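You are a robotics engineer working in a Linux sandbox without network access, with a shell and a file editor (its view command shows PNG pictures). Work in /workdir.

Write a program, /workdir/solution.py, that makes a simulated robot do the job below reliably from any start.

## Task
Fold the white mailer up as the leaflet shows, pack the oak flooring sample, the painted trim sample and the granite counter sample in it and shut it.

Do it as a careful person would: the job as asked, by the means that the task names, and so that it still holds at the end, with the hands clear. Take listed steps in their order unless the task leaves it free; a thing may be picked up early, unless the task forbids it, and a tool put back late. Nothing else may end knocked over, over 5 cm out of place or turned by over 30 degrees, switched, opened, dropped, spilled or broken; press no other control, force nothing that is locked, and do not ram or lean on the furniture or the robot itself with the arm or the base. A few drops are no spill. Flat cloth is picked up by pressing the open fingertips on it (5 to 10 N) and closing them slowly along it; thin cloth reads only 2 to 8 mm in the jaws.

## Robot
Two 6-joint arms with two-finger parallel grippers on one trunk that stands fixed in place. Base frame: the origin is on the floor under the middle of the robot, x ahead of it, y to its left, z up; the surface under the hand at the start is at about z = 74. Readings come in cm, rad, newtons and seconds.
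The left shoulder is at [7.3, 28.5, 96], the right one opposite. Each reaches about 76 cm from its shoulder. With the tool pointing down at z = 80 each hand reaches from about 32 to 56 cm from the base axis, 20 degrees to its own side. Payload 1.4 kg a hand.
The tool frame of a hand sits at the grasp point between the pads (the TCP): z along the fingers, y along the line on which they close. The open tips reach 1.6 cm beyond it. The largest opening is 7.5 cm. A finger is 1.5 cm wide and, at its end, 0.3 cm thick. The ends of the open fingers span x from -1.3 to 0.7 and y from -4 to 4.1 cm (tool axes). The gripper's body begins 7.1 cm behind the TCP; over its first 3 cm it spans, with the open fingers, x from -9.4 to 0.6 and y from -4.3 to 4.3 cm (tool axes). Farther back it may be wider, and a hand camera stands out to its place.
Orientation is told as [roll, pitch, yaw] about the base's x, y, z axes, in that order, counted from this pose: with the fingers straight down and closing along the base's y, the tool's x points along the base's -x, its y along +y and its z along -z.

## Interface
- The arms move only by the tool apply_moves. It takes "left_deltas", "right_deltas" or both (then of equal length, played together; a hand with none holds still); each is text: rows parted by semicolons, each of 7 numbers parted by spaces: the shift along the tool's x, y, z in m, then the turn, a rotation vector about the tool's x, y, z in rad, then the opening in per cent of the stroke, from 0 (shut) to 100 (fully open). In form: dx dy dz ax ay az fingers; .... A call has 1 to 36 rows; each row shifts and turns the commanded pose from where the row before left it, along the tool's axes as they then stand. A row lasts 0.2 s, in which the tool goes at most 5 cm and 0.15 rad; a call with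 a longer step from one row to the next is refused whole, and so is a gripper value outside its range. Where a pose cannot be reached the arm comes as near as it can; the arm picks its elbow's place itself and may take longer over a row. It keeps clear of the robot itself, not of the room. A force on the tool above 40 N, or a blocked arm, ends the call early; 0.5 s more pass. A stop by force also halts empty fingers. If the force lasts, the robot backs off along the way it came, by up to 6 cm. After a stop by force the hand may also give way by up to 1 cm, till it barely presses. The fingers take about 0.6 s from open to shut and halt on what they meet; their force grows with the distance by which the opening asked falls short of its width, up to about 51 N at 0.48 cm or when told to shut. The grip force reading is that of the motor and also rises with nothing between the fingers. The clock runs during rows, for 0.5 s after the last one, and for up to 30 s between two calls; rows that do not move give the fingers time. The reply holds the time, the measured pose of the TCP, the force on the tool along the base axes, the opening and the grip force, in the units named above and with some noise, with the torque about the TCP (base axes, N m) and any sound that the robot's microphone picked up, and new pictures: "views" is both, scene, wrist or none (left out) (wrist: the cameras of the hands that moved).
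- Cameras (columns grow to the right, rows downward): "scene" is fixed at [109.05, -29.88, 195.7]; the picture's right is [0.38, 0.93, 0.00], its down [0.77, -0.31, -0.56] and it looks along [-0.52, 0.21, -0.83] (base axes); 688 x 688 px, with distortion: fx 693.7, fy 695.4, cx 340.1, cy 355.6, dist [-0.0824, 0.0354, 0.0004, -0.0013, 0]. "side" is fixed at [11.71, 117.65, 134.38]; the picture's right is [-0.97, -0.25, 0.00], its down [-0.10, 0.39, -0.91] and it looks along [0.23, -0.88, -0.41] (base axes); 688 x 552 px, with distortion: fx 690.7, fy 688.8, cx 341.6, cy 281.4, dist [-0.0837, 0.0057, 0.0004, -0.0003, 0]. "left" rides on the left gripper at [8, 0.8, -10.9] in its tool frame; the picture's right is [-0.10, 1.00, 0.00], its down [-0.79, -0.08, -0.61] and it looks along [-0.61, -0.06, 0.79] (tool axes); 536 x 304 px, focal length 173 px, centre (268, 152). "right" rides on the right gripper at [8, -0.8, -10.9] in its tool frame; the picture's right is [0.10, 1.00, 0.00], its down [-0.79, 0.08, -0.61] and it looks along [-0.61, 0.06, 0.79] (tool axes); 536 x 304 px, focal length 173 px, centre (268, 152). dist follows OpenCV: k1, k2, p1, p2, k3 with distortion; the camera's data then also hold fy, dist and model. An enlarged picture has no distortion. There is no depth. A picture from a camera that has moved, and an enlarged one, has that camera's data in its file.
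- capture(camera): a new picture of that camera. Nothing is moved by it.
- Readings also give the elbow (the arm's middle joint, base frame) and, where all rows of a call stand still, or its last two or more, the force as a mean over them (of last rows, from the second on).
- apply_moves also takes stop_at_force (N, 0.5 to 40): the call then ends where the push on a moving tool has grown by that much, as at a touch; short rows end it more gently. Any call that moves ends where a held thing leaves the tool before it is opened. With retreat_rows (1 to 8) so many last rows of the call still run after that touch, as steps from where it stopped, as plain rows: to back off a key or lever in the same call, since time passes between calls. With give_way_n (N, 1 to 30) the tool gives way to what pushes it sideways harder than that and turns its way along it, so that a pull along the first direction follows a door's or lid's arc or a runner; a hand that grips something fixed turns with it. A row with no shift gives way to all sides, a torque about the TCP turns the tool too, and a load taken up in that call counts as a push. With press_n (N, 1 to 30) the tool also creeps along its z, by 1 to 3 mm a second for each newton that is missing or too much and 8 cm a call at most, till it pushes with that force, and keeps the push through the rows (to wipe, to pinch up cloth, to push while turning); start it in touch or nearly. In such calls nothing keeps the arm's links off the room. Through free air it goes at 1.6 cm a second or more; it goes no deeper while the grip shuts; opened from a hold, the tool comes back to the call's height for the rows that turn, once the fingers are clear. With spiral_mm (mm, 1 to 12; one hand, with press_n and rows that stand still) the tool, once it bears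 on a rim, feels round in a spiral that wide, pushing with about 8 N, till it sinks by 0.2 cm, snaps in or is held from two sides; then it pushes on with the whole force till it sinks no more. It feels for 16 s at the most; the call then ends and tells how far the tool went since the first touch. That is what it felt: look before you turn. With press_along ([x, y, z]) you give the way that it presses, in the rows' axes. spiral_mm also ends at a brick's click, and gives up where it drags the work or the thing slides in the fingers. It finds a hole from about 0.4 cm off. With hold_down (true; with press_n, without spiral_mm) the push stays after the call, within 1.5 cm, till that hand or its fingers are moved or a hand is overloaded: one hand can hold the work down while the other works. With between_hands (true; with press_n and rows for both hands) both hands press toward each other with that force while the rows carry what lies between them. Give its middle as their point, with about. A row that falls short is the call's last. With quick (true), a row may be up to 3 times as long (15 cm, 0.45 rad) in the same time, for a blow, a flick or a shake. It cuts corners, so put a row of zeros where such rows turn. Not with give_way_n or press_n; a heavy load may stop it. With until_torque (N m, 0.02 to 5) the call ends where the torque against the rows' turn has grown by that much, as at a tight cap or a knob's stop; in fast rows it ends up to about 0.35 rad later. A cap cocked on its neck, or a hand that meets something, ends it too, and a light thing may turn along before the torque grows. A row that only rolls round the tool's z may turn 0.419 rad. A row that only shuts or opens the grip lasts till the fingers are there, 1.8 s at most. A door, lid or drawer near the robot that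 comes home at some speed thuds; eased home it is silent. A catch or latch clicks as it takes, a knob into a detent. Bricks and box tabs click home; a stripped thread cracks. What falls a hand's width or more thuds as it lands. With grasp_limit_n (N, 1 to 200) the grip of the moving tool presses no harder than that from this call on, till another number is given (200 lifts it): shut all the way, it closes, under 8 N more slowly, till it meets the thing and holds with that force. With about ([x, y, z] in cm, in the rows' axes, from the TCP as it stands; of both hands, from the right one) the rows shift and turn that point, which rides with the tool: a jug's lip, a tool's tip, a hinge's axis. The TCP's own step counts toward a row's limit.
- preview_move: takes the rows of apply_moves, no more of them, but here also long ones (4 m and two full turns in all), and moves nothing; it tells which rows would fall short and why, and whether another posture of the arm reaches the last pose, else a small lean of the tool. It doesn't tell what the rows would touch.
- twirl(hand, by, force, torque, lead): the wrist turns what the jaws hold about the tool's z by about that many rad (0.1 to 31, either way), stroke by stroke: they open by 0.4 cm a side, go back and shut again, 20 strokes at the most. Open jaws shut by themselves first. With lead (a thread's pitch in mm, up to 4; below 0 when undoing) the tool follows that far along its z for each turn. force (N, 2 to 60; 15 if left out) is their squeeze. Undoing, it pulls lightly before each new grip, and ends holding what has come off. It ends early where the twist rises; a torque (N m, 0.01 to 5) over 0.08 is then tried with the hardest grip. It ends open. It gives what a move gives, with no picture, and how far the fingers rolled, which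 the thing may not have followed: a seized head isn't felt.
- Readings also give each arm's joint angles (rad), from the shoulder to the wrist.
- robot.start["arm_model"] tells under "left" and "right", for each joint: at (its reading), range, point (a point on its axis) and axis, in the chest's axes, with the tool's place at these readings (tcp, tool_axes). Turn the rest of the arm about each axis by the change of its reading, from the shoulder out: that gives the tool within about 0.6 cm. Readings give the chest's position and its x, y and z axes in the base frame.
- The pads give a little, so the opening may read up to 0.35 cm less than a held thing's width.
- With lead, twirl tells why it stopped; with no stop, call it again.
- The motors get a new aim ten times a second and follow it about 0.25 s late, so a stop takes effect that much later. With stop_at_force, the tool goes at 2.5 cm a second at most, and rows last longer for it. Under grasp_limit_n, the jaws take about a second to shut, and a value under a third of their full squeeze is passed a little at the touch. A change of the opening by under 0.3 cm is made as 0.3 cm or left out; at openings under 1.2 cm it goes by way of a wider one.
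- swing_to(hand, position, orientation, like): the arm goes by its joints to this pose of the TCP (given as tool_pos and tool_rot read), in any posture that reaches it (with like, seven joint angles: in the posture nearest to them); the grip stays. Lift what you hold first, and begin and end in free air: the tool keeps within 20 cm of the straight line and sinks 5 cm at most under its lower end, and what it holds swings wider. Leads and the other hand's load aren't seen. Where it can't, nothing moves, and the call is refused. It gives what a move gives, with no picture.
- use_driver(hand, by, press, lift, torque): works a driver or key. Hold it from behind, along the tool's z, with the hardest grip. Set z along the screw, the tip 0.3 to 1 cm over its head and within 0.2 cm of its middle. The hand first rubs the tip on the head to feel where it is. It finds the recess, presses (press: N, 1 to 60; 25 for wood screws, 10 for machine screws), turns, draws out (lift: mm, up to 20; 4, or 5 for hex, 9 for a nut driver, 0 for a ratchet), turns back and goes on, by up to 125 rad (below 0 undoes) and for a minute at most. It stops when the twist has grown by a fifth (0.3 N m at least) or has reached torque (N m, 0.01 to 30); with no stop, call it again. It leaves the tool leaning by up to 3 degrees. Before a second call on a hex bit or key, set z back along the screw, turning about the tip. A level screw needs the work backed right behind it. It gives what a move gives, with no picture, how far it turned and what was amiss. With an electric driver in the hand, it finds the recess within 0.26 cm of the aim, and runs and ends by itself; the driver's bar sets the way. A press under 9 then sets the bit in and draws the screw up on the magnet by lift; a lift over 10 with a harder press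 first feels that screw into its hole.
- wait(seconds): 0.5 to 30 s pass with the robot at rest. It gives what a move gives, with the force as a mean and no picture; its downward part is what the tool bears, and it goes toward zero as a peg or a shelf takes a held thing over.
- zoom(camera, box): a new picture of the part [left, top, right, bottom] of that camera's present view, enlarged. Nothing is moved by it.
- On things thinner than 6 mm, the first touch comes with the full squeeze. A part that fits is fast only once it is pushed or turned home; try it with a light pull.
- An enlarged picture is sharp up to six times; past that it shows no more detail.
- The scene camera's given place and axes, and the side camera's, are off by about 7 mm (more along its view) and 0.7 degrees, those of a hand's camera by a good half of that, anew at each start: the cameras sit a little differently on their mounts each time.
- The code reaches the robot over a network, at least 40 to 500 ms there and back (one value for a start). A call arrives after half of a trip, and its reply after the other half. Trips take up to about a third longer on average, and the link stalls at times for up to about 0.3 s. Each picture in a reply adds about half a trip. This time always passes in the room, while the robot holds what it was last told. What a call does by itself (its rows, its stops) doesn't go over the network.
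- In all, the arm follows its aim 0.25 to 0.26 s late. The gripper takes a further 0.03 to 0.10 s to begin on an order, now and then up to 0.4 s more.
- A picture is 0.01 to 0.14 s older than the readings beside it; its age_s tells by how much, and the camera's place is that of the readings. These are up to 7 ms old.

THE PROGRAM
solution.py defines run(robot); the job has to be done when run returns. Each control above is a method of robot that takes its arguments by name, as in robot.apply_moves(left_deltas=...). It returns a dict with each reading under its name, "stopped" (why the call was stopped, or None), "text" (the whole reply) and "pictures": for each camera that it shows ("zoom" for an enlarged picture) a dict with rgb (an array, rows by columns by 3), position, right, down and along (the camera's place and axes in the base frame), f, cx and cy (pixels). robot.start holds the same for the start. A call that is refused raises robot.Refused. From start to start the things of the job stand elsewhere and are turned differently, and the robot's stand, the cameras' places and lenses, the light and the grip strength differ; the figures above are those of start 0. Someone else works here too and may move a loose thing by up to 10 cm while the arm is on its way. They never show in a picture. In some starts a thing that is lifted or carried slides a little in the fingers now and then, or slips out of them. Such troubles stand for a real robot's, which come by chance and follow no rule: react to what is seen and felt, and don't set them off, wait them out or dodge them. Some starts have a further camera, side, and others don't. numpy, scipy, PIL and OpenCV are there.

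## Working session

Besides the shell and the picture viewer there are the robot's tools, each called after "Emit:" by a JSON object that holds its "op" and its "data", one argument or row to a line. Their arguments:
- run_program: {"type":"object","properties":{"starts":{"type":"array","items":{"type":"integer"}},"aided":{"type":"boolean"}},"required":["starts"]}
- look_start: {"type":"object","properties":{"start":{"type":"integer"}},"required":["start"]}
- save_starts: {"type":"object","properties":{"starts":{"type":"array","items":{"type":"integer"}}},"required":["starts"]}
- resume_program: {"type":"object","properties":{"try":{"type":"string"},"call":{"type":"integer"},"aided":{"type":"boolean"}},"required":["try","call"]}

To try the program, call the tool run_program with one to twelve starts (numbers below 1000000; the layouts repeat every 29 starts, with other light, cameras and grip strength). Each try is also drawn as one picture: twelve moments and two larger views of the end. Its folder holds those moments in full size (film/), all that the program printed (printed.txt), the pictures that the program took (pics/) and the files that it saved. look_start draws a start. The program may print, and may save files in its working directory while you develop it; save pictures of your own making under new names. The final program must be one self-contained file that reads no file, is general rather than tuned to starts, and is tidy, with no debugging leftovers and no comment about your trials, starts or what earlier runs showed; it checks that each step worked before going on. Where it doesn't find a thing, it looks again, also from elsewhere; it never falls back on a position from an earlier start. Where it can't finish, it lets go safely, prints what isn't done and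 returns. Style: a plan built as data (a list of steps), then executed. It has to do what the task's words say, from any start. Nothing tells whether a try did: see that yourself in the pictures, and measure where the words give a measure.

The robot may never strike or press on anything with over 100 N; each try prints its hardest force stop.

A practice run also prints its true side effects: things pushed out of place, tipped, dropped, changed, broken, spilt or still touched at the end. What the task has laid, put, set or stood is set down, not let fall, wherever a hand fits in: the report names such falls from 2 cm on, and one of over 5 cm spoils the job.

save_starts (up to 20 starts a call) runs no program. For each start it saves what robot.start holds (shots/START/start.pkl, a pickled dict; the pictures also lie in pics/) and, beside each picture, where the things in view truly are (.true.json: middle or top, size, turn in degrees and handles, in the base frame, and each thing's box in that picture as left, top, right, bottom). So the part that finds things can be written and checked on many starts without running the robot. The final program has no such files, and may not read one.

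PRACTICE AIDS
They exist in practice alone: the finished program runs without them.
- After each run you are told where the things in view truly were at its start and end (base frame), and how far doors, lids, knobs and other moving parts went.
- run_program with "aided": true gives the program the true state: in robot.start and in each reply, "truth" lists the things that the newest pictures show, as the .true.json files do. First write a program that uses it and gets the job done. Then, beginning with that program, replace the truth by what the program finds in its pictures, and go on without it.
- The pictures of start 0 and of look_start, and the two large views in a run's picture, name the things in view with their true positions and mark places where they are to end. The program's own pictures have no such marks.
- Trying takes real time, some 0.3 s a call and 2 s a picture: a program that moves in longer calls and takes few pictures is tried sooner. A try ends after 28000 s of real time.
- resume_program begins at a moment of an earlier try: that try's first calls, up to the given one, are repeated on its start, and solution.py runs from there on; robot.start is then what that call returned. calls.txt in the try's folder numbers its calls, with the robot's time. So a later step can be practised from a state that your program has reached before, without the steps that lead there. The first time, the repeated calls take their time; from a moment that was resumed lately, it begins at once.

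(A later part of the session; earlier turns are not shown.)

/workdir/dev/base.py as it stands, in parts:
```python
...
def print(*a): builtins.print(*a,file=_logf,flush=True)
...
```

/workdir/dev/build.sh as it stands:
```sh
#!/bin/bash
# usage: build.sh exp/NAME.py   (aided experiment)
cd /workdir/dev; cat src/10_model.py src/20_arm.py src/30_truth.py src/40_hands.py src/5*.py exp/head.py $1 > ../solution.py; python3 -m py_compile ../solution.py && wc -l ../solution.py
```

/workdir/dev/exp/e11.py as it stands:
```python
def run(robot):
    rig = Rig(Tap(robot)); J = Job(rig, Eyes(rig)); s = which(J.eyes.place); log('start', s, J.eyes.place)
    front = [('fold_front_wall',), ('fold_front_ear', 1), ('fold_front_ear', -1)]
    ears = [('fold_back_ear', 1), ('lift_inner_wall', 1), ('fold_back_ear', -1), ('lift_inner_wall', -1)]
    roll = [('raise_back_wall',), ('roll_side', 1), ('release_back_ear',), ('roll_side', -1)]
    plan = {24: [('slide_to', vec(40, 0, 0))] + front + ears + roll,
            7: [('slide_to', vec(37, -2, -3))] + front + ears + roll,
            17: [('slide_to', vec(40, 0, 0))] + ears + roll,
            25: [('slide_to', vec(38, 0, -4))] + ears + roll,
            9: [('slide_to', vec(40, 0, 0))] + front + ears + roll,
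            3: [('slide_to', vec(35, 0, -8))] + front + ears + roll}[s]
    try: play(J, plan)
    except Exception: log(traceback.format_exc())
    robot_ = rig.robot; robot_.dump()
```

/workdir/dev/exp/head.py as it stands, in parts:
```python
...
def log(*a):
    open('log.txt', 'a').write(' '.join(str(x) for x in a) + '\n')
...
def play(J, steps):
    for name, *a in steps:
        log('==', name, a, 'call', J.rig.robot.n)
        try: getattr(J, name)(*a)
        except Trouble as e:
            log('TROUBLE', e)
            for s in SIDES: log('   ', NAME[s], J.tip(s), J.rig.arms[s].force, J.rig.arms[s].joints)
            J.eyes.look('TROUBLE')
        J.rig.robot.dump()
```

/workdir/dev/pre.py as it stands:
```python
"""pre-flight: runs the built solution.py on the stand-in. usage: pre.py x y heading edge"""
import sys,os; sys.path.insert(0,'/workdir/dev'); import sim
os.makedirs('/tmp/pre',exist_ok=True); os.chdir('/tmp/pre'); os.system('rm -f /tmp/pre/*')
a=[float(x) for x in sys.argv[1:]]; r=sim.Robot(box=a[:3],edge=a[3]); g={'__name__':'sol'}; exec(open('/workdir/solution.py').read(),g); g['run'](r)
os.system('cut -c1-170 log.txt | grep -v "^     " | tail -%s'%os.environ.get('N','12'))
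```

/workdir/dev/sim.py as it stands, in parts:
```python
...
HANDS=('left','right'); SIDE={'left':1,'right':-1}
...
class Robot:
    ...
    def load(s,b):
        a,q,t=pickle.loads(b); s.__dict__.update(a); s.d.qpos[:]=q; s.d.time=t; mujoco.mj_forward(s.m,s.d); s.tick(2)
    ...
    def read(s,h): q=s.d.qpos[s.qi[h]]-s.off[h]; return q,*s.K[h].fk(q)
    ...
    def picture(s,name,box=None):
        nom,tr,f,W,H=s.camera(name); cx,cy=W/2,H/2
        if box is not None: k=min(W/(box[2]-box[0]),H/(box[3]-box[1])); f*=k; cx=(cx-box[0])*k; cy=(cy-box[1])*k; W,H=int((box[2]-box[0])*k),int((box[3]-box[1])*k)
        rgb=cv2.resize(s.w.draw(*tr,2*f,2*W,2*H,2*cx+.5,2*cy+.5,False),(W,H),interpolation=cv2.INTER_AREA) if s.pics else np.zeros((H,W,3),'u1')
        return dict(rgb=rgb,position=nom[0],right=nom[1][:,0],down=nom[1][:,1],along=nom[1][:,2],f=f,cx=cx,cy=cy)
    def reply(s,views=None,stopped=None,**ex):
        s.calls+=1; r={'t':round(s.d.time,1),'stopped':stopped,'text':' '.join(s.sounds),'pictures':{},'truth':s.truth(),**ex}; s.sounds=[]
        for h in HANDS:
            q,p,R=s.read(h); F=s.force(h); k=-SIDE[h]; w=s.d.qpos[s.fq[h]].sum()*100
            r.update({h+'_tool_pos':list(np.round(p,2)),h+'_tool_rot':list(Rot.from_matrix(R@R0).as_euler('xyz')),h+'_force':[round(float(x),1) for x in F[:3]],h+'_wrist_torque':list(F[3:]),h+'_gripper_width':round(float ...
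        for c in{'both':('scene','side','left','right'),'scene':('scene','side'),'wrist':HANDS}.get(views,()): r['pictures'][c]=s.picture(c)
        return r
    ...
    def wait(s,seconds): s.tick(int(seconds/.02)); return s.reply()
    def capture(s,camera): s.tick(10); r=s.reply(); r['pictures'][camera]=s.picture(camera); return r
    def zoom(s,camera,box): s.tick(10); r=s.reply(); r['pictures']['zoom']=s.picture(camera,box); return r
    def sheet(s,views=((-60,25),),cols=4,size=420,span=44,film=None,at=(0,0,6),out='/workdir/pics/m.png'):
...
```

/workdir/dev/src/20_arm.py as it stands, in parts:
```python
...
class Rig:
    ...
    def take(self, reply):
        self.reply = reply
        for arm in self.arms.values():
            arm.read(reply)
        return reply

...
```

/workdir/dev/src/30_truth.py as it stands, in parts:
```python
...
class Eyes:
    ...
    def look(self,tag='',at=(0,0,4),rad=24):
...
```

Emit:
{"op": "run_program", "data": {
  "starts": [24,7,17,25,9],
  "aided": true
}}

```text
start 24: the program ran to its end; ended at 6 s after 3 calls; force stops 0; side effects: sample box right side is still touched; sample box left side is still touched; picture: runs/012_start24/film.png
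truly, at the start (base frame, cm): white mailer middle [41.0, 3.7, 74.1], turned -91.0 degrees; oak flooring sample middle [59.3, 35.6, 74.8], turned -178.0 degrees; white mailer inside top [41.4, 3.7, 74.3], turned -91.0 degrees; painted trim sample middle [62.5, -27.6, 74.8], turned 48.0 degrees; granite counter sample middle [37.4, -31.6, 74.8], turned -91.0 degrees; white mailer right front ear middle [32.0, -7.5, 74.1], turned to -0.0 degrees (shut 90.0, open 0.0); white mailer right wall top middle [40.7, -13.0, 74.1], turned to 0.0 degrees (shut 90.0, open 0.0); white mailer right inner wall middle [40.7, -16.9, 74.1], turned to 0.0 degrees (shut 90.0, open 0.0); white mailer right outer wall middle [40.8, -9.2, 74.1], turned to -0.0 degrees (shut 90.0, open 0.0); white mailer front wall middle [32.0, 3.9, 74.1], turned to 0.0 degrees (shut 90.0, open 0.0); white mailer left front ear middle [32.3, 15.3, 74.1], turned to -0.0 degrees (shut 90.0, open 0.0); white mailer right back ear middle [49.6, -7.8, 74.1], turned to 0.0 degrees (shut 90.0, open 0.0); white mailer left outer wall middle [41.1, 16.6, 74.1], turned to -0.0 degrees (shut 90.0, open 0.0); white mailer left wall top middle [41.2, 20.5, 74.1], turned to 0.0 degrees (shut 90.0, open 0.0); white mailer left inner wall middle [41.2, 24.3, 74.1], turned to 0.0 degrees (shut 90.0, open 0.0); white mailer back wall middle [49.9, 3.6, 74.1], turned to -0.0 degrees (shut 90.0, open 0.0)
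truly, at the end (base frame, cm): white mailer middle [40.5, 1.8, 74.2], turned -90.0 degrees; oak flooring sample middle [59.3, 35.6, 74.8], turned -178.0 degrees; white mailer inside top [40.9, 1.8, 74.3], turned -90.0 degrees; painted trim sample middle [62.5, -27.6, 74.8], turned 48.0 degrees; granite counter sample middle [37.4, -31.6, 74.8], turned -91.0 degrees; white mailer left outer wall middle [40.5, 14.7, 74.1], turned to -0.0 degrees (shut 90.0, open 0.0); white mailer right outer wall middle [40.6, -11.1, 74.1], turned to -0.0 degrees (shut 90.0, open 0.0); white mailer right wall top middle [40.6, -14.9, 74.1], turned to 0.1 degrees (shut 90.0, open 0.0); white mailer left wall top middle [40.5, 18.6, 74.2], turned to 0.1 degrees (shut 90.0, open 0.0); white mailer left front ear middle [31.7, 13.2, 74.2], turned to 0.0 degrees (shut 90.0, open 0.0); white mailer right front ear middle [31.8, -9.6, 74.2], turned to 0.0 degrees (shut 90.0, open 0.0); white mailer right inner wall middle [40.6, -18.8, 74.2], turned to -0.0 degrees (shut 90.0, open 0.0); white mailer left inner wall middle [40.5, 22.5, 74.2], turned to -0.0 degrees (shut 90.0, open 0.0); white mailer left back ear middle [49.3, 13.3, 74.2], turned to 0.0 degrees (shut 90.0, open 0.0); white mailer right back ear middle [49.4, -9.5, 74.2], turned to 0.0 degrees (shut 90.0, open 0.0); white mailer front wall middle [31.6, 1.8, 74.2], turned to 0.0 degrees (shut 90.0, open 0.0)
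truly, parts that move: white mailer right front ear turns from 90 (shut) to 0 (open) degrees: -0 at the start, -0 to -0 on the way, 0 at the end; white mailer right wall top turns from 90 (shut) to 0 (open) degrees: 0 at the start, 0 to 0.1 on the way, 0.1 at the end; white mailer right inner wall turns from 90 (shut) to 0 (open) degrees: 0 at the start, 0 to 0 on the way, -0 at the end; white mailer right outer wall turns from 90 (shut) to 0 (open) degrees: -0 at the start, -0 to -0 on the way, -0 at the end; white mailer front wall turns from 90 (shut) to 0 (open) degrees: 0 at the start, 0 to 0 on the way, 0 at the end; white mailer left front ear turns from 90 (shut) to 0 (open) degrees: -0 at the start, -0 to -0 on the way, 0 at the end; white mailer right back ear turns from 90 (shut) to 0 (open) degrees: 0 at the start, 0 to 0 on the way, 0 at the end; white mailer left outer wall turns from 90 (shut) to 0 (open) degrees: -0 at the start, -0 to -0 on the way, -0 at the end

start 7: the program ran to its end; ended at 5 s after 3 calls; force stops 0; side effects: sample box right side is still touched; sample box left side is still touched; picture: runs/012_start7/film.png
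truly, at the start (base frame, cm): white mailer middle [36.2, -7.3, 74.1], turned -95.0 degrees; oak flooring sample middle [52.5, 18.7, 74.8], turned -169.0 degrees; white mailer inside top [36.6, -7.4, 74.3], turned -95.0 degrees; painted trim sample middle [49.7, -33.7, 74.8], turned -134.0 degrees; granite counter sample middle [33.1, -37.6, 74.8], turned 133.0 degrees; white mailer left front ear middle [28.5, 4.8, 74.1], turned to -0.0 degrees (shut 90.0, open 0.0); white mailer front wall middle [27.3, -6.5, 74.1], turned to 0.0 degrees (shut 90.0, open 0.0); white mailer left outer wall middle [37.4, 5.5, 74.1], turned to -0.0 degrees (shut 90.0, open 0.0); white mailer right inner wall middle [34.3, -27.9, 74.1], turned to 0.0 degrees (shut 90.0, open 0.0); white mailer left wall top middle [37.8, 9.4, 74.1], turned to 0.0 degrees (shut 90.0, open 0.0); white mailer right wall top middle [34.6, -24.0, 74.1], turned to 0.0 degrees (shut 90.0, open 0.0); white mailer right outer wall middle [35.0, -20.2, 74.1], turned to -0.0 degrees (shut 90.0, open 0.0); white mailer left inner wall middle [38.2, 13.2, 74.1], turned to 0.0 degrees (shut 90.0, open 0.0); white mailer right back ear middle [43.9, -19.5, 74.1], turned to 0.0 degrees (shut 90.0, open 0.0); white mailer right front ear middle [26.4, -17.8, 74.1], turned to -0.0 degrees (shut 90.0, open 0.0); white mailer left back ear middle [46.1, 3.2, 74.1], turned to 0.0 degrees (shut 90.0, open 0.0)
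truly, at the end (base frame, cm): white mailer middle [36.7, -3.7, 74.2], turned -95.0 degrees; oak flooring sample middle [52.5, 18.7, 74.8], turned -169.0 degrees; white mailer inside top [37.1, -3.8, 74.3], turned -95.0 degrees; painted trim sample middle [49.7, -33.7, 74.8], turned -134.0 degrees; granite counter sample middle [33.1, -37.6, 74.8], turned 133.0 degrees; white mailer right outer wall middle [35.7, -16.6, 74.1], turned to -0.0 degrees (shut 90.0, open 0.0); white mailer left outer wall middle [37.7, 9.1, 74.1], turned to -0.0 degrees (shut 90.0, open 0.0); white mailer left wall top middle [38.0, 13.0, 74.2], turned to 0.1 degrees (shut 90.0, open 0.0); white mailer right wall top middle [35.3, -20.5, 74.2], turned to 0.1 degrees (shut 90.0, open 0.0); white mailer left inner wall middle [38.3, 16.8, 74.2], turned to 0.0 degrees (shut 90.0, open 0.0); white mailer right front ear middle [27.0, -14.4, 74.2], turned to 0.0 degrees (shut 90.0, open 0.0); white mailer left front ear middle [28.8, 8.3, 74.2], turned to 0.0 degrees (shut 90.0, open 0.0); white mailer right inner wall middle [35.0, -24.3, 74.2], turned to 0.0 degrees (shut 90.0, open 0.0); white mailer right back ear middle [44.6, -15.8, 74.2], turned to 0.0 degrees (shut 90.0, open 0.0); white mailer left back ear middle [46.3, 6.9, 74.2], turned to 0.0 degrees (shut 90.0, open 0.0); white mailer front wall middle [27.8, -3.0, 74.2], turned to 0.0 degrees (shut 90.0, open 0.0)
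truly, parts that move: white mailer left front ear turns from 90 (shut) to 0 (open) degrees: -0 at the start, -0 to -0 on the way, 0 at the end; white mailer front wall turns from 90 (shut) to 0 (open) degrees: 0 at the start, 0 to 0 on the way, 0 at the end; white mailer left outer wall turns from 90 (shut) to 0 (open) degrees: -0 at the start, -0 to -0 on the way, -0 at the end; white mailer right inner wall turns from 90 (shut) to 0 (open) degrees: 0 at the start, 0 to 0 on the way, 0 at the end; white mailer left wall top turns from 90 (shut) to 0 (open) degrees: 0 at the start, 0 to 0.1 on the way, 0.1 at the end; white mailer right wall top turns from 90 (shut) to 0 (open) degrees: 0 at the start, 0 to 0.1 on the way, 0.1 at the end; white mailer right outer wall turns from 90 (shut) to 0 (open) degrees: -0 at the start, -0 to -0 on the way, -0 at the end; white mailer left inner wall turns from 90 (shut) to 0 (open) degrees: 0 at the start, 0 to 0 on the way, 0 at the end

start 17: the program ran to its end; ended at 8 s after 3 calls; force stops 0; side effects: sample box right side is still touched; sample box left side is still touched; picture: runs/012_start17/film.png
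truly, at the start (base frame, cm): white mailer middle [42.9, -3.2, 74.1], turned -88.0 degrees; oak flooring sample middle [37.0, 31.7, 74.8], turned -17.0 degrees; white mailer inside top [43.3, -3.2, 74.3], turned -88.0 degrees; painted trim sample middle [42.6, -41.2, 74.8], turned -92.0 degrees; granite counter sample middle [56.5, -27.8, 74.8], turned -4.0 degrees; white mailer left front ear middle [33.6, 7.8, 74.1], turned to -0.0 degrees (shut 90.0, open 0.0); white mailer front wall middle [34.0, -3.6, 74.1], turned to 0.0 degrees (shut 90.0, open 0.0); white mailer left outer wall middle [42.3, 9.7, 74.1], turned to -0.0 degrees (shut 90.0, open 0.0); white mailer left wall top middle [42.1, 13.6, 74.1], turned to 0.0 degrees (shut 90.0, open 0.0); white mailer left inner wall middle [42.0, 17.4, 74.1], turned to 0.0 degrees (shut 90.0, open 0.0); white mailer right front ear middle [34.6, -15.0, 74.1], turned to -0.0 degrees (shut 90.0, open 0.0); white mailer left back ear middle [51.2, 8.6, 74.1], turned to 0.0 degrees (shut 90.0, open 0.0); white mailer back wall middle [51.8, -2.8, 74.1], turned to -0.0 degrees (shut 90.0, open 0.0); white mailer right outer wall middle [43.4, -16.1, 74.1], turned to -0.0 degrees (shut 90.0, open 0.0); white mailer right wall top middle [43.6, -20.0, 74.1], turned to 0.0 degrees (shut 90.0, open 0.0); white mailer right back ear middle [52.2, -14.2, 74.1], turned to 0.0 degrees (shut 90.0, open 0.0)
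truly, at the end (base frame, cm): white mailer middle [41.5, -1.6, 74.2], turned -90.0 degrees; oak flooring sample middle [37.0, 31.7, 74.8], turned -17.0 degrees; white mailer inside top [41.9, -1.6, 74.3], turned -90.0 degrees; painted trim sample middle [42.6, -41.2, 74.8], turned -92.0 degrees; granite counter sample middle [56.5, -27.8, 74.8], turned -4.0 degrees; white mailer left outer wall middle [41.5, 11.3, 74.1], turned to -0.0 degrees (shut 90.0, open 0.0); white mailer right outer wall middle [41.5, -14.5, 74.1], turned to -0.0 degrees (shut 90.0, open 0.0); white mailer left wall top middle [41.5, 15.1, 74.1], turned to 0.2 degrees (shut 90.0, open 0.0); white mailer right wall top middle [41.5, -18.4, 74.1], turned to 0.2 degrees (shut 90.0, open 0.0); white mailer right front ear middle [32.7, -13.0, 74.2], turned to 0.0 degrees (shut 90.0, open 0.0); white mailer left front ear middle [32.7, 9.7, 74.2], turned to 0.0 degrees (shut 90.0, open 0.0); white mailer left inner wall middle [41.5, 19.0, 74.2], turned to 0.0 degrees (shut 90.0, open 0.0); white mailer right inner wall middle [41.5, -22.3, 74.2], turned to 0.0 degrees (shut 90.0, open 0.0); white mailer left back ear middle [50.3, 9.7, 74.2], turned to 0.0 degrees (shut 90.0, open 0.0); white mailer right back ear middle [50.3, -13.0, 74.2], turned to 0.0 degrees (shut 90.0, open 0.0); white mailer front wall middle [32.6, -1.6, 74.2], turned to 0.0 degrees (shut 90.0, open 0.0)
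truly, parts that move: white mailer left front ear turns from 90 (shut) to 0 (open) degrees: -0 at the start, -0 to -0 on the way, 0 at the end; white mailer front wall turns from 90 (shut) to 0 (open) degrees: 0 at the start, 0 to 0 on the way, 0 at the end; white mailer left outer wall turns from 90 (shut) to 0 (open) degrees: -0 at the start, -0 to -0 on the way, -0 at the end; white mailer left wall top turns from 90 (shut) to 0 (open) degrees: 0 at the start, 0 to 0.2 on the way, 0.2 at the end; white mailer left inner wall turns from 90 (shut) to 0 (open) degrees: 0 at the start, 0 to 0 on the way, 0 at the end; white mailer right front ear turns from 90 (shut) to 0 (open) degrees: -0 at the start, -0 to -0 on the way, 0 at the end; white mailer left back ear turns from 90 (shut) to 0 (open) degrees: 0 at the start, 0 to 0 on the way, 0 at the end; white mailer back wall turns from 90 (shut) to 0 (open) degrees: -0 at the start, -0 to -0 on the way, -0 at the end

start 25: the program ran to its end; ended at 8 s after 3 calls; force stops 0; side effects: sample box right side is still touched; sample box left side is still touched; picture: runs/012_start25/film.png
truly, at the start (base frame, cm): white mailer middle [39.4, 3.9, 74.1], turned -99.0 degrees; oak flooring sample middle [41.2, 39.4, 74.8], turned 143.0 degrees; white mailer inside top [39.8, 3.9, 74.3], turned -99.0 degrees; painted trim sample middle [52.7, -32.2, 74.8], turned 8.0 degrees; granite counter sample middle [55.7, -18.2, 74.8], turned 105.0 degrees; white mailer left front ear middle [32.4, 16.5, 74.1], turned to -0.0 degrees (shut 90.0, open 0.0); white mailer front wall middle [30.6, 5.2, 74.1], turned to 0.0 degrees (shut 90.0, open 0.0); white mailer left outer wall middle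 [41.3, 16.7, 74.1], turned to -0.0 degrees (shut 90.0, open 0.0); white mailer left wall top middle [41.9, 20.5, 74.1], turned to 0.0 degrees (shut 90.0, open 0.0); white mailer left inner wall middle [42.5, 24.3, 74.1], turned to 0.0 degrees (shut 90.0, open 0.0); white mailer right front ear middle [29.0, -6.0, 74.1], turned to -0.0 degrees (shut 90.0, open 0.0); white mailer left back ear middle [49.8, 13.9, 74.1], turned to 0.0 degrees (shut 90.0, open 0.0); white mailer back wall middle [48.3, 2.6, 74.1], turned to -0.0 degrees (shut 90.0, open 0.0); white mailer right outer wall middle [37.5, -8.8, 74.1], turned to -0.0 degrees (shut 90.0, open 0.0); white mailer right wall top middle [36.9, -12.7, 74.1], turned to 0.0 degrees (shut 90.0, open 0.0); white mailer right back ear middle [46.4, -8.7, 74.1], turned to 0.0 degrees (shut 90.0, open 0.0)
truly, at the end (base frame, cm): white mailer middle [38.6, 1.7, 74.2], turned -94.0 degrees; oak flooring sample middle [41.2, 39.4, 74.8], turned 143.0 degrees; white mailer inside top [39.0, 1.6, 74.3], turned -94.0 degrees; painted trim sample middle [52.7, -32.2, 74.8], turned 8.0 degrees; granite counter sample middle [55.7, -18.5, 74.8], turned 103.0 degrees; white mailer left outer wall middle [39.6, 14.5, 74.1], turned to -0.0 degrees (shut 90.0, open 0.0); white mailer right outer wall middle [37.6, -11.2, 74.1], turned to -0.0 degrees (shut 90.0, open 0.0); white mailer right wall top middle [37.3, -15.1, 74.1], turned to 0.2 degrees (shut 90.0, open 0.0); white mailer left wall top middle [39.9, 18.4, 74.2], turned to 0.2 degrees (shut 90.0, open 0.0); white mailer left front ear middle [30.7, 13.7, 74.2], turned to 0.0 degrees (shut 90.0, open 0.0); white mailer right inner wall middle [37.0, -18.9, 74.2],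 turned to 0.0 degrees (shut 90.0, open 0.0); white mailer right front ear middle [29.0, -9.0, 74.2], turned to 0.0 degrees (shut 90.0, open 0.0); white mailer left inner wall middle [40.2, 22.2, 74.2], turned to 0.0 degrees (shut 90.0, open 0.0); white mailer left back ear middle [48.3, 12.3, 74.2], turned to 0.0 degrees (shut 90.0, open 0.0); white mailer right back ear middle [46.5, -10.4, 74.2], turned to 0.0 degrees (shut 90.0, open 0.0); white mailer front wall middle [29.7, 2.4, 74.2], turned to 0.0 degrees (shut 90.0, open 0.0)
truly, parts that move: white mailer left front ear turns from 90 (shut) to 0 (open) degrees: -0 at the start, -0 to -0 on the way, 0 at the end; white mailer front wall turns from 90 (shut) to 0 (open) degrees: 0 at the start, 0 to 0 on the way, 0 at the end; white mailer left outer wall turns from 90 (shut) to 0 (open) degrees: -0 at the start, -0 to -0 on the way, -0 at the end; white mailer left wall top turns from 90 (shut) to 0 (open) degrees: 0 at the start, 0 to 0.2 on the way, 0.2 at the end; white mailer left inner wall turns from 90 (shut) to 0 (open) degrees: 0 at the start, 0 to 0 on the way, 0 at the end; white mailer right front ear turns from 90 (shut) to 0 (open) degrees: -0 at the start, -0 to -0 on the way, 0 at the end; white mailer left back ear turns from 90 (shut) to 0 (open) degrees: 0 at the start, 0 to 0 on the way, 0 at the end; white mailer back wall turns from 90 (shut) to 0 (open) degrees: -0 at the start, -0 to -0 on the way, -0 at the end

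start 9: the program ran to its end; ended at 5 s after 3 calls; force stops 0; side effects: sample box right side is still touched; sample box left side is still touched; picture: runs/012_start9/film.png
truly, at the start (base frame, cm): white mailer middle [42.3, -3.1, 74.1], turned -82.0 degrees; oak flooring sample middle [51.6, 42.6, 74.8], turned 155.0 degrees; white mailer inside top [42.7, -3.1, 74.3], turned -82.0 degrees; painted trim sample middle [63.4, -22.9, 74.8], turned -78.0 degrees; granite counter sample middle [66.3, -35.2, 74.8], turned -69.0 degrees; white mailer right front ear middle [35.1, -15.6, 74.1], turned to -0.0 degrees (shut 90.0, open 0.0); white mailer right wall top middle [44.5, -19.7, 74.1], turned to 0.0 degrees (shut 90.0, open 0.0); white mailer left front ear middle [32.0, 7.0, 74.1], turned to -0.0 degrees (shut 90.0, open 0.0); white mailer right inner wall middle [45.0, -23.5, 74.1], turned to 0.0 degrees (shut 90.0, open 0.0); white mailer right outer wall middle [44.0, -15.9, 74.1], turned to -0.0 degrees (shut 90.0, open 0.0); white mailer left wall top middle [40.0, 13.5, 74.1], turned to 0.0 degrees (shut 90.0, open 0.0); white mailer left inner wall middle [39.5, 17.3, 74.1], turned to 0.0 degrees (shut 90.0, open 0.0); white mailer left outer wall middle [40.6, 9.7, 74.1], turned to -0.0 degrees (shut 90.0, open 0.0); white mailer front wall middle [33.4, -4.3, 74.1], turned to -0.0 degrees (shut 90.0, open 0.0); white mailer right back ear middle [52.5, -13.2, 74.1], turned to 0.0 degrees (shut 90.0, open 0.0); white mailer left back ear middle [49.5, 9.4, 74.1], turned to 0.0 degrees (shut 90.0, open 0.0)
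truly, at the end (base frame, cm): white mailer middle [40.7, -1.0, 74.2], turned -88.0 degrees; oak flooring sample middle [51.6, 42.6, 74.8], turned 155.0 degrees; white mailer inside top [41.1, -1.0, 74.3], turned -88.0 degrees; painted trim sample middle [63.4, -22.9, 74.8], turned -78.0 degrees; granite counter sample middle [66.3, -35.2, 74.8], turned -69.0 degrees; white mailer left outer wall middle [40.2, 11.9, 74.1], turned to -0.0 degrees (shut 90.0, open 0.0); white mailer right outer wall middle [41.2, -13.9, 74.1], turned to -0.0 degrees (shut 90.0, open 0.0); white mailer left wall top middle [40.0, 15.8, 74.1], turned to 0.1 degrees (shut 90.0, open 0.0); white mailer right wall top middle [41.3, -17.8, 74.2], turned to 0.1 degrees (shut 90.0, open 0.0); white mailer right front ear middle [32.3, -12.7, 74.2], turned to 0.0 degrees (shut 90.0, open 0.0); white mailer left front ear middle [31.4, 10.0, 74.2], turned to 0.0 degrees (shut 90.0, open 0.0); white mailer left inner wall middle [39.9, 19.6, 74.2], turned to 0.0 degrees (shut 90.0, open 0.0); white mailer right inner wall middle [41.5, -21.6, 74.2], turned to 0.0 degrees (shut 90.0, open 0.0); white mailer left back ear middle [49.0, 10.7, 74.2], turned to 0.0 degrees (shut 90.0, open 0.0); white mailer right back ear middle [49.9, -12.0, 74.2], turned to 0.0 degrees (shut 90.0, open 0.0); white mailer front wall middle [31.7, -1.3, 74.2], turned to 0.0 degrees (shut 90.0, open 0.0)
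truly, parts that move: white mailer right front ear turns from 90 (shut) to 0 (open) degrees: -0 at the start, -0 to -0 on the way, 0 at the end; white mailer right wall top turns from 90 (shut) to 0 (open) degrees: 0 at the start, 0 to 0.1 on the way, 0.1 at the end; white mailer left front ear turns from 90 (shut) to 0 (open) degrees: -0 at the start, -0 to -0 on the way, 0 at the end; white mailer right inner wall turns from 90 (shut) to 0 (open) degrees: 0 at the start, 0 to 0 on the way, 0 at the end; white mailer right outer wall turns from 90 (shut) to 0 (open) degrees: -0 at the start, -0 to -0 on the way, -0 at the end; white mailer left wall top turns from 90 (shut) to 0 (open) degrees: 0 at the start, 0 to 0.1 on the way, 0.1 at the end; white mailer left inner wall turns from 90 (shut) to 0 (open) degrees: 0 at the start, 0 to 0 on the way, 0 at the end; white mailer left outer wall turns from 90 (shut) to 0 (open) degrees: -0 at the start, -0 to -0 on the way, -0 at the end
```

```bash
cd /workdir; cat runs/012_start24/log.txt | cut -c1-300; python3 -c "
import pickle
for n,kw,r,p in pickle.load(open('runs/012_start24/rec.pkl','rb')):
    if r.get('truth'): print(n,[t for t in r['truth'] if t['name'] in('white mailer','white mailer front wall')])
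"
```

```text
start 24 [41.   3.7 -1. ]
== slide_to [array([40.,  0.,  0.])] call 0
Traceback (most recent call last):
  File "solution.py", line 558, in run
    try: play(J, plan)
         ~~~~^^^^^^^^^
  File "solution.py", line 541, in play
    try: getattr(J, name)(*a)
         ~~~~~~~~~~~~~~~~^^^^
  File "solution.py", line 418, in slide_to
    self.eyes.look('sliding')
    ~~~~~~~~~~~~~~^^^^^^^^^^^
  File "solution.py", line 289, in look
    o=self.rig.take(R.zoom(camera=name,box=[int(max(0,u-r)),int(max(0,v-r*H/W)),int(min(W,u+r)),int(min(H,v+r*H/W))])); self.note(o)
  File "solution.py", line 242, in take
    arm.read(reply)
    ~~~~~~~~^^^^^^^
  File "solution.py", line 139, in read
    self.reading = (np.array(reply[self.name + "_tool_pos"], float),
                             ~~~~~^^^^^^^^^^^^^^^^^^^^^^^^^
KeyError: 'left_tool_pos'

start [{'name': 'white mailer', 'centre': [41.0, 3.7, 74.1], 'size': [18.6, 10.8, 0.3], 'yaw': -91.0, 'tilt': 0, 'foot_top_z': [74.0, 74.3]}, {'name': 'white mailer front wall', 'centre': [32.0, 3.9, 74.1], 'moves': 'turns', 'axis': [0.01, 1.0, 0.0], 'pivot': [35.6, 3.8, 74.1], 'now': 0.0, 'shut_open': [90.0, 0.0]}]
apply_moves [{'name': 'white mailer', 'centre': [41.0, 3.7, 74.1], 'size': [18.6, 10.8, 0.3], 'yaw': -91.0, 'tilt': 0, 'foot_top_z': [74.0, 74.3]}, {'name': 'white mailer front wall', 'centre': [32.0, 3.9, 74.1], 'moves': 'turns', 'axis': [0.01, 1.0, 0.0], 'pivot': [35.6, 3.8, 74.1], 'now': 0.0, 'shut_open': [90.0, 0.0]}]
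apply_moves [{'name': 'white mailer', 'centre': [40.5, 1.9, 74.2], 'size': [18.6, 10.8, 0.3], 'yaw': -90.0, 'tilt': 0, 'foot_top_z': [74.0, 74.3]}, {'name': 'white mailer front wall', 'centre': [31.6, 1.8, 74.2], 'moves': 'turns', 'axis': [0.0, 1.0, 0.0], 'pivot': [35.1, 1.9, 74.2], 'now': 0.0, 'shut_open': [90.0, 0.0]}]
zoom [{'name': 'white mailer', 'centre': [40.5, 1.9, 74.2], 'size': [18.6, 10.8, 0.3], 'yaw': -90.0, 'tilt': 0, 'foot_top_z': [74.0, 74.3]}, {'name': 'white mailer front wall', 'centre': [31.6, 1.8, 74.2], 'moves': 'turns', 'axis': [0.0, 1.0, 0.0], 'pivot': [35.1, 1.8, 74.1], 'now': 0.0, 'shut_open': [90.0, 0.0]}]
```

```bash
cd /workdir && python3 -c "
import pickle
R=pickle.load(open('runs/012_start24/rec.pkl','rb'))
print(list(R[-1][2].keys()), R[-1][2]['text'][:200]); print(list(R[-2][2].keys())); print(R[-2][2]['left_tool_pos'],R[-2][2]['right_tool_pos'],R[-2][2]['left_force'],R[-2][2]['right_force'])
print([(k,v) for k,v in R[0][3]['left'].items() if k!='rgb'])
"
cd dev; python3 - <<'E'
s=open('sim.py').read()
s=s.replace("r=s.reply(); r['pictures'][camera]=s.picture(camera); return r","r={k:v for k,v in s.reply().items() if not k.startswith(HANDS)}; r['pictures'][camera]=s.picture(camera); return r").replace("r=s.reply(); r['pictures']['zoom']=s.picture(camera,box); return r","r={k:v for k,v in s.reply().items() if not k.startswith(HANDS)}; r['pictures']['zoom']=s.picture(camera,box); return r")
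open('sim.py','w').write(s)
s=open('src/30_truth.py').read()
s=s.replace("o=self.rig.take(R.zoom(camera=name,box=[int(max(0,u-r)),int(max(0,v-r*H/W)),int(min(W,u+r)),int(min(H,v+r*H/W))]))","o=R.zoom(camera=name,box=[int(max(0,u-r)),int(max(0,v-r*H/W)),int(min(W,u+r)),int(min(H,v+r*H/W))])")
open('src/30_truth.py','w').write(s)
s=open('exp/head.py').read()
s=s.replace("""            J.eyes.look('TROUBLE')
""","""            J.eyes.look('TROUBLE')
        except Exception: log(traceback.format_exc())
""")
open('exp/head.py','w').write(s)
E
./build.sh exp/e11.py; N=3 python3 pre.py 41 3.7 -1 33; grep -c Traceback /tmp/pre/log.txt
```

```text
['stopped', 'text', '3.70 times; it has an f, cx and cy of its own', 'truth'] 3.70 times; it has an f, cx and cy of its own
['stopped', 'text', 't', 'left_tool_pos', 'left_tool_rot', 'left_force', 'left_wrist_torque', 'left_gripper_width', 'left_gripper_force', 'left_joint angles', 'left_elbow', 'right_tool_pos', 'right_tool_rot', 'right_force', 'right_wrist_torque', 'right_gripper_width', 'right_gripper_force', 'right_joint angles', 'right_elbow', "left joints allow a turn about the tool's z of", "right joints allow a turn about the tool's z of", 'chest position', 'chest axes', 'truth']
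[38.01, 14.25, 75.89] [38.38, -12.72, 75.86] [1.4, 3.4, 8.1] [0.8, 3.2, 5.9]
[('position', array([ 17.65,  10.38, 112.92])), ('right', array([ 0.0956,  0.9955, -0.0061])), ('down', array([ 0.7878, -0.0719,  0.6117])), ('along', array([ 0.6084, -0.0632, -0.7911])), ('f', 172.9), ('cx', 268.0), ('cy', 152.0), ('age_s', 0.023)]
561 ../solution.py
26 outer up     t178 [39.9  2.4 -6.5] tilt 0 fw=88 bw=85 lid=-5 lfe=90 lbe=90 low=90 lwt=90 liw=90 rfe=87 rbe=88 row=74 rwt=18 riw=44 
27 inner down   t181 [40.7  3.1 -3.7] tilt 0 fw=88 bw=85 lid=-5 lfe=90 lbe=90 low=90 lwt=90 liw=90 rfe=90 rbe=90 row=90 rwt=90 riw=29 
28 pinched      t183 [39.5  1.7 -7.8] tilt 0 fw=88 bw=85 lid=-5 lfe=90 lbe=90 low=90 lwt=90 liw=90 rfe=89 rbe=89 row=89 rwt=90 riw=58 
0
```

Emit:
{"op": "run_program", "data": {
  "starts": [24,7,17,9],
  "aided": true
}}

```text
start 24: the program ran to its end; ended at 218 s after 102 calls; force stops 1, the hardest at 64 N; side effects: none; picture: runs/013_start24/film.png
truly, at the start (base frame, cm): white mailer middle [41.0, 3.7, 74.1], turned -91.0 degrees; oak flooring sample middle [59.3, 35.6, 74.8], turned -178.0 degrees; white mailer inside top [41.4, 3.7, 74.3], turned -91.0 degrees; painted trim sample middle [62.5, -27.6, 74.8], turned 48.0 degrees; granite counter sample middle [37.4, -31.6, 74.8], turned -91.0 degrees; white mailer right front ear middle [32.0, -7.5, 74.1], turned to -0.0 degrees (shut 90.0, open 0.0); white mailer right wall top middle [40.7, -13.0, 74.1], turned to 0.0 degrees (shut 90.0, open 0.0); white mailer right inner wall middle [40.7, -16.9, 74.1], turned to 0.0 degrees (shut 90.0, open 0.0); white mailer right outer wall middle [40.8, -9.2, 74.1], turned to -0.0 degrees (shut 90.0, open 0.0); white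 mailer front wall middle [32.0, 3.9, 74.1], turned to 0.0 degrees (shut 90.0, open 0.0); white mailer left front ear middle [32.3, 15.3, 74.1], turned to -0.0 degrees (shut 90.0, open 0.0); white mailer right back ear middle [49.6, -7.8, 74.1], turned to 0.0 degrees (shut 90.0, open 0.0); white mailer left outer wall middle [41.1, 16.6, 74.1], turned to -0.0 degrees (shut 90.0, open 0.0); white mailer left wall top middle [41.2, 20.5, 74.1], turned to 0.0 degrees (shut 90.0, open 0.0); white mailer left inner wall middle [41.2, 24.3, 74.1], turned to 0.0 degrees (shut 90.0, open 0.0); white mailer back wall middle [49.9, 3.6, 74.1], turned to -0.0 degrees (shut 90.0, open 0.0)
truly, at the end (base frame, cm): white mailer middle [42.2, 4.4, 74.2], turned -95.0 degrees; oak flooring sample middle [59.3, 35.6, 74.8], turned -178.0 degrees; white mailer inside top [42.5, 4.4, 74.3], turned -95.0 degrees; painted trim sample middle [62.5, -27.6, 74.8], turned 48.0 degrees; granite counter sample middle [37.4, -31.6, 74.8], turned -91.0 degrees; white mailer right outer wall middle [41.0, -8.4, 74.2], turned to 0.1 degrees (shut 90.0, open 0.0); white mailer left outer wall middle [43.3, 17.3, 74.2], turned to 0.0 degrees (shut 90.0, open 0.0); white mailer left front ear middle [34.4, 16.6, 74.2], turned to 0.0 degrees (shut 90.0, open 0.0); white mailer right wall top middle [40.6, -12.3, 74.2], turned to 1.5 degrees (shut 90.0, open 0.0); white mailer front wall middle [33.3, 5.3, 74.2], turned to 0.1 degrees (shut 90.0, open 0.0); white mailer right front ear middle [32.3, -6.1, 74.2], turned to -0.0 degrees (shut 90.0, open 0.0); white mailer right back ear middle [49.9, -7.7, 74.2], turned to 1.2 degrees (shut 90.0, open 0.0); white mailer left wall top middle [43.7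, 21.1, 74.2], turned to -0.4 degrees (shut 90.0, open 0.0); white mailer left back ear middle [52.0, 15.0, 74.2], turned to 1.2 degrees (shut 90.0, open 0.0); white mailer back wall middle [51.1, 3.6, 74.2], turned to -0.0 degrees (shut 90.0, open 0.0); white mailer right inner wall middle [40.3, -16.1, 74.4], turned to 1.8 degrees (shut 90.0, open 0.0)
truly, parts that move: white mailer right front ear turns from 90 (shut) to 0 (open) degrees: -0 at the start, -0 to -0 on the way, -0 at the end; white mailer right wall top turns from 90 (shut) to 0 (open) degrees: 0 at the start, -1.1 to 1.7 on the way, 1.5 at the end; white mailer right inner wall turns from 90 (shut) to 0 (open) degrees: 0 at the start, 0 to 1.8 on the way, 1.8 at the end; white mailer right outer wall turns from 90 (shut) to 0 (open) degrees: -0 at the start, -0 to 0.2 on the way, 0.1 at the end; white mailer front wall turns from 90 (shut) to 0 (open) degrees: 0 at the start, 0 to 1.5 on the way, 0.1 at the end; white mailer left front ear turns from 90 (shut) to 0 (open) degrees: -0 at the start, -0 to -0 on the way, 0 at the end; white mailer right back ear turns from 90 (shut) to 0 (open) degrees: 0 at the start, 0 to 1.3 on the way, 1.2 at the end; white mailer left outer wall turns from 90 (shut) to 0 (open) degrees: -0 at the start, -0 to 0.6 on the way, 0 at the end

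start 7: the program ran to its end; ended at 160 s after 91 calls; force stops 0; side effects: sample box left side is still touched; sample box left inner is still touched; picture: runs/013_start7/film.png
truly, at the start (base frame, cm): white mailer middle [36.2, -7.3, 74.1], turned -95.0 degrees; oak flooring sample middle [52.5, 18.7, 74.8], turned -169.0 degrees; white mailer inside top [36.6, -7.4, 74.3], turned -95.0 degrees; painted trim sample middle [49.7, -33.7, 74.8], turned -134.0 degrees; granite counter sample middle [33.1, -37.6, 74.8], turned 133.0 degrees; white mailer left front ear middle [28.5, 4.8, 74.1], turned to -0.0 degrees (shut 90.0, open 0.0); white mailer front wall middle [27.3, -6.5, 74.1], turned to 0.0 degrees (shut 90.0, open 0.0); white mailer left outer wall middle [37.4, 5.5, 74.1], turned to -0.0 degrees (shut 90.0, open 0.0); white mailer right inner wall middle [34.3, -27.9, 74.1], turned to 0.0 degrees (shut 90.0, open 0.0); white mailer left wall top middle [37.8, 9.4, 74.1], turned to 0.0 degrees (shut 90.0, open 0.0); white mailer right wall top middle [34.6, -24.0, 74.1], turned to 0.0 degrees (shut 90.0, open 0.0); white mailer right outer wall middle [35.0, -20.2, 74.1], turned to -0.0 degrees (shut 90.0, open 0.0); white mailer left inner wall middle [38.2, 13.2, 74.1], turned to 0.0 degrees (shut 90.0, open 0.0); white mailer right back ear middle [43.9, -19.5, 74.1], turned to 0.0 degrees (shut 90.0, open 0.0); white mailer right front ear middle [26.4, -17.8, 74.1], turned to -0.0 degrees (shut 90.0, open 0.0); white mailer left back ear middle [46.1, 3.2, 74.1], turned to 0.0 degrees (shut 90.0, open 0.0)
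truly, at the end (base frame, cm): white mailer middle [33.5, -26.7, 74.1], turned -97.0 degrees; oak flooring sample middle [52.5, 18.7, 74.8], turned -169.0 degrees; white mailer inside top [33.9, -26.8, 74.3], turned -97.0 degrees; painted trim sample middle [49.7, -33.7, 74.8], turned -134.0 degrees; granite counter sample middle [31.9, -53.5, 74.8], turned 168.0 degrees; white mailer left outer wall middle [35.2, -14.0, 74.7], turned to 9.3 degrees (shut 90.0, open 0.0); white mailer left wall top middle [35.6, -10.2, 75.4], turned to 11.1 degrees (shut 90.0, open 0.0); white mailer left inner wall middle [35.9, -8.0, 78.5], turned to 37.3 degrees (shut 90.0, open 0.0); white mailer left back ear middle [42.6, -18.8, 77.4], turned to 89.6 degrees (shut 90.0, open 0.0); white mailer left front ear middle [26.2, -14.3, 74.2], turned to 0.0 degrees (shut 90.0, open 0.0); white mailer back wall middle [42.3, -27.8, 75.1], turned to 16.0 degrees (shut 90.0, open 0.0); white mailer front wall middle [24.7, -25.6, 74.2], turned to 0.3 degrees (shut 90.0, open 0.0); white mailer left lid wing middle [52.0, -18.2, 77.5], turned to 0.0 degrees (shut 90.0, open 0.0); white mailer lid middle [50.6, -28.9, 77.5], turned to -0.2 degrees (shut 90.0, open 0.0); white mailer right back ear middle [40.6, -39.1, 75.1], turned to 1.3 degrees (shut 90.0, open 0.0); white mailer right front ear middle [23.3, -36.9, 74.2], turned to 1.2 degrees (shut 90.0, open 0.0)
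truly, parts that move: white mailer left front ear turns from 90 (shut) to 0 (open) degrees: -0 at the start, -0 to -0 on the way, 0 at the end; white mailer front wall turns from 90 (shut) to 0 (open) degrees: 0 at the start, 0 to 0.3 on the way, 0.3 at the end; white mailer left outer wall turns from 90 (shut) to 0 (open) degrees: -0 at the start, -0 to 23.6 on the way, 9.3 at the end; white mailer right inner wall turns from 90 (shut) to 0 (open) degrees: 0 at the start, -0.1 to 0.4 on the way, 0.3 at the end; white mailer left wall top turns from 90 (shut) to 0 (open) degrees: 0 at the start, 0 to 11.9 on the way, 11.1 at the end; white mailer right wall top turns from 90 (shut) to 0 (open) degrees: 0 at the start, -0.3 to 0.7 on the way, 0.7 at the end; white mailer right outer wall turns from 90 (shut) to 0 (open) degrees: -0 at the start, -0 to 5 on the way, 0.1 at the end; white mailer left inner wall turns from 90 (shut) to 0 (open) degrees: 0 at the start, 0 to 37.9 on the way, 37.3 at the end

start 17: the program ran to its end; ended at 132 s after 74 calls; force stops 1, the hardest at 50 N; side effects: sample box right roll is still touched; sample box right inner is still touched; sample box left inner is still touched; picture: runs/013_start17/film.png
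truly, at the start (base frame, cm): white mailer middle [42.9, -3.2, 74.1], turned -88.0 degrees; oak flooring sample middle [37.0, 31.7, 74.8], turned -17.0 degrees; white mailer inside top [43.3, -3.2, 74.3], turned -88.0 degrees; painted trim sample middle [42.6, -41.2, 74.8], turned -92.0 degrees; granite counter sample middle [56.5, -27.8, 74.8], turned -4.0 degrees; white mailer left front ear middle [33.6, 7.8, 74.1], turned to -0.0 degrees (shut 90.0, open 0.0); white mailer front wall middle [34.0, -3.6, 74.1], turned to 0.0 degrees (shut 90.0, open 0.0); white mailer left outer wall middle [42.3, 9.7, 74.1], turned to -0.0 degrees (shut 90.0, open 0.0); white mailer left wall top middle [42.1, 13.6, 74.1], turned to 0.0 degrees (shut 90.0, open 0.0); white mailer left inner wall middle [42.0, 17.4, 74.1], turned to 0.0 degrees (shut 90.0, open 0.0); white mailer right front ear middle [34.6, -15.0, 74.1], turned to -0.0 degrees (shut 90.0, open 0.0); white mailer left back ear middle [51.2, 8.6, 74.1], turned to 0.0 degrees (shut 90.0, open 0.0); white mailer back wall middle [51.8, -2.8, 74.1], turned to -0.0 degrees (shut 90.0, open 0.0); white mailer right outer wall middle [43.4, -16.1, 74.1], turned to -0.0 degrees (shut 90.0, open 0.0); white mailer right wall top middle [43.6, -20.0, 74.1], turned to 0.0 degrees (shut 90.0, open 0.0); white mailer right back ear middle [52.2, -14.2, 74.1], turned to 0.0 degrees (shut 90.0, open 0.0)
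truly, at the end (base frame, cm): white mailer middle [44.4, -11.2, 74.1], turned -93.0 degrees; oak flooring sample middle [37.0, 31.7, 74.8], turned -17.0 degrees; white mailer inside top [44.8, -11.2, 74.3], turned -93.0 degrees; painted trim sample middle [42.6, -41.2, 74.8], turned -92.0 degrees; granite counter sample middle [56.5, -28.3, 74.8], turned -4.0 degrees; white mailer right wall top middle [44.2, -14.7, 78.8], turned to 7.5 degrees (shut 90.0, open 0.0); white mailer right inner wall middle [44.4, -11.0, 79.6], turned to 21.8 degrees (shut 90.0, open 0.0); white mailer left wall top middle [45.0, 0.2, 81.3], turned to 3.9 degrees (shut 90.0, open 0.0); white mailer left outer wall middle [44.9, -0.9, 77.6], turned to 73.6 degrees (shut 90.0, open 0.0); white mailer right outer wall middle [44.1, -17.7, 76.4], turned to 141.0 degrees (shut 90.0, open 0.0); white mailer left inner wall middle [44.9, -0.2, 85.1], turned to 20.7 degrees (shut 90.0, open 0.0); white mailer left back ear middle [53.8, -0.2, 74.2], turned to 1.2 degrees (shut 90.0, open 0.0); white mailer back wall middle [53.4, -11.6, 74.1], turned to -0.0 degrees (shut 90.0, open 0.0); white mailer front wall middle [35.5, -10.7, 74.2], turned to 0.0 degrees (shut 90.0, open 0.0); white mailer left front ear middle [36.2, 0.6, 74.2], turned to 1.2 degrees (shut 90.0, open 0.0); white mailer right back ear middle [52.6, -23.0, 74.2], turned to 1.1 degrees (shut 90.0, open 0.0)
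truly, parts that move: white mailer left front ear turns from 90 (shut) to 0 (open) degrees: -0 at the start, -0 to 1.4 on the way, 1.2 at the end; white mailer front wall turns from 90 (shut) to 0 (open) degrees: 0 at the start, -1.3 to 0 on the way, 0 at the end; white mailer left outer wall turns from 90 (shut) to 0 (open) degrees: -0 at the start, -0 to 118.1 on the way, 73.6 at the end; white mailer left wall top turns from 90 (shut) to 0 (open) degrees: 0 at the start, 0 to 6.4 on the way, 3.9 at the end; white mailer left inner wall turns from 90 (shut) to 0 (open) degrees: 0 at the start, 0 to 24.3 on the way, 20.7 at the end; white mailer right front ear turns from 90 (shut) to 0 (open) degrees: -0 at the start, -0 to 3.6 on the way, 0.3 at the end; white mailer left back ear turns from 90 (shut) to 0 (open) degrees: 0 at the start, 0 to 1.4 on the way, 1.2 at the end; white mailer back wall turns from 90 (shut) to 0 (open) degrees: -0 at the start, -0.6 to -0 on the way, -0 at the end

start 9: the program ran to its end; ended at 183 s after 104 calls; force stops 0; side effects: sample box right side is still touched; sample box right inner is still touched; sample box left side is still touched; sample box left inner is still touched; picture: runs/013_start9/film.png
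truly, at the start (base frame, cm): white mailer middle [42.3, -3.1, 74.1], turned -82.0 degrees; oak flooring sample middle [51.6, 42.6, 74.8], turned 155.0 degrees; white mailer inside top [42.7, -3.1, 74.3], turned -82.0 degrees; painted trim sample middle [63.4, -22.9, 74.8], turned -78.0 degrees; granite counter sample middle [66.3, -35.2, 74.8], turned -69.0 degrees; white mailer right front ear middle [35.1, -15.6, 74.1], turned to -0.0 degrees (shut 90.0, open 0.0); white mailer right wall top middle [44.5, -19.7, 74.1], turned to 0.0 degrees (shut 90.0, open 0.0); white mailer left front ear middle [32.0, 7.0, 74.1], turned to -0.0 degrees (shut 90.0, open 0.0); white mailer right inner wall middle [45.0, -23.5, 74.1], turned to 0.0 degrees (shut 90.0, open 0.0); white mailer right outer wall middle [44.0, -15.9, 74.1], turned to -0.0 degrees (shut 90.0, open 0.0); white mailer left wall top middle [40.0, 13.5, 74.1], turned to 0.0 degrees (shut 90.0, open 0.0); white mailer left inner wall middle [39.5, 17.3, 74.1], turned to 0.0 degrees (shut 90.0, open 0.0); white mailer left outer wall middle [40.6, 9.7, 74.1], turned to -0.0 degrees (shut 90.0, open 0.0); white mailer front wall middle [33.4, -4.3, 74.1], turned to -0.0 degrees (shut 90.0, open 0.0); white mailer right back ear middle [52.5, -13.2, 74.1], turned to 0.0 degrees (shut 90.0, open 0.0); white mailer left back ear middle [49.5, 9.4, 74.1], turned to 0.0 degrees (shut 90.0, open 0.0)
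truly, at the end (base frame, cm): white mailer middle [41.3, -1.8, 74.2], turned -96.0 degrees; oak flooring sample middle [51.6, 42.6, 74.8], turned 155.0 degrees; white mailer inside top [41.7, -1.8, 74.3], turned -96.0 degrees; painted trim sample middle [63.4, -22.9, 74.8], turned -78.0 degrees; granite counter sample middle [66.3, -35.2, 74.8], turned -69.0 degrees; white mailer right inner wall middle [40.5, -10.4, 78.1], turned to 124.0 degrees (shut 90.0, open 0.0); white mailer right outer wall middle [40.4, -11.0, 77.7], turned to 90.5 degrees (shut 90.0, open 0.0); white mailer left inner wall middle [42.2, 6.9, 78.1], turned to 122.7 degrees (shut 90.0, open 0.0); white mailer left outer wall middle [42.3, 7.5, 77.7], turned to 90.4 degrees (shut 90.0, open 0.0); white mailer left wall top middle [42.2, 7.2, 81.4], turned to 56.7 degrees (shut 90.0, open 0.0); white mailer right back ear middle [43.5, -11.0, 77.6], turned to 89.9 degrees (shut 90.0, open 0.0); white mailer right wall top middle [40.4, -10.7, 81.5], turned to 55.4 degrees (shut 90.0, open 0.0); white mailer left back ear middle [45.3, 6.9, 77.6], turned to 89.9 degrees (shut 90.0, open 0.0); white mailer left lid wing middle [48.1, 8.4, 86.4], turned to 0.0 degrees (shut 90.0, open 0.0); white mailer right lid wing middle [46.0, -13.1, 86.4], turned to -1.4 degrees (shut 90.0, open 0.0); white mailer back wall middle [46.8, -2.3, 77.7], turned to 89.3 degrees (shut 90.0, open 0.0)
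truly, parts that move: white mailer right front ear turns from 90 (shut) to 0 (open) degrees: -0 at the start, -0 to 0.5 on the way, 0.5 at the end; white mailer right wall top turns from 90 (shut) to 0 (open) degrees: 0 at the start, 0 to 55.4 on the way, 55.4 at the end; white mailer left front ear turns from 90 (shut) to 0 (open) degrees: -0 at the start, -0 to 1.2 on the way, 1.2 at the end; white mailer right inner wall turns from 90 (shut) to 0 (open) degrees: 0 at the start, 0 to 129.7 on the way, 124 at the end; white mailer right outer wall turns from 90 (shut) to 0 (open) degrees: -0 at the start, -0 to 90.5 on the way, 90.5 at the end; white mailer left wall top turns from 90 (shut) to 0 (open) degrees: 0 at the start, 0 to 56.8 on the way, 56.7 at the end; white mailer left inner wall turns from 90 (shut) to 0 (open) degrees: 0 at the start, 0 to 127.3 on the way, 122.7 at the end; white mailer left outer wall turns from 90 (shut) to 0 (open) degrees: -0 at the start, -0 to 90.5 on the way, 90.4 at the end
```

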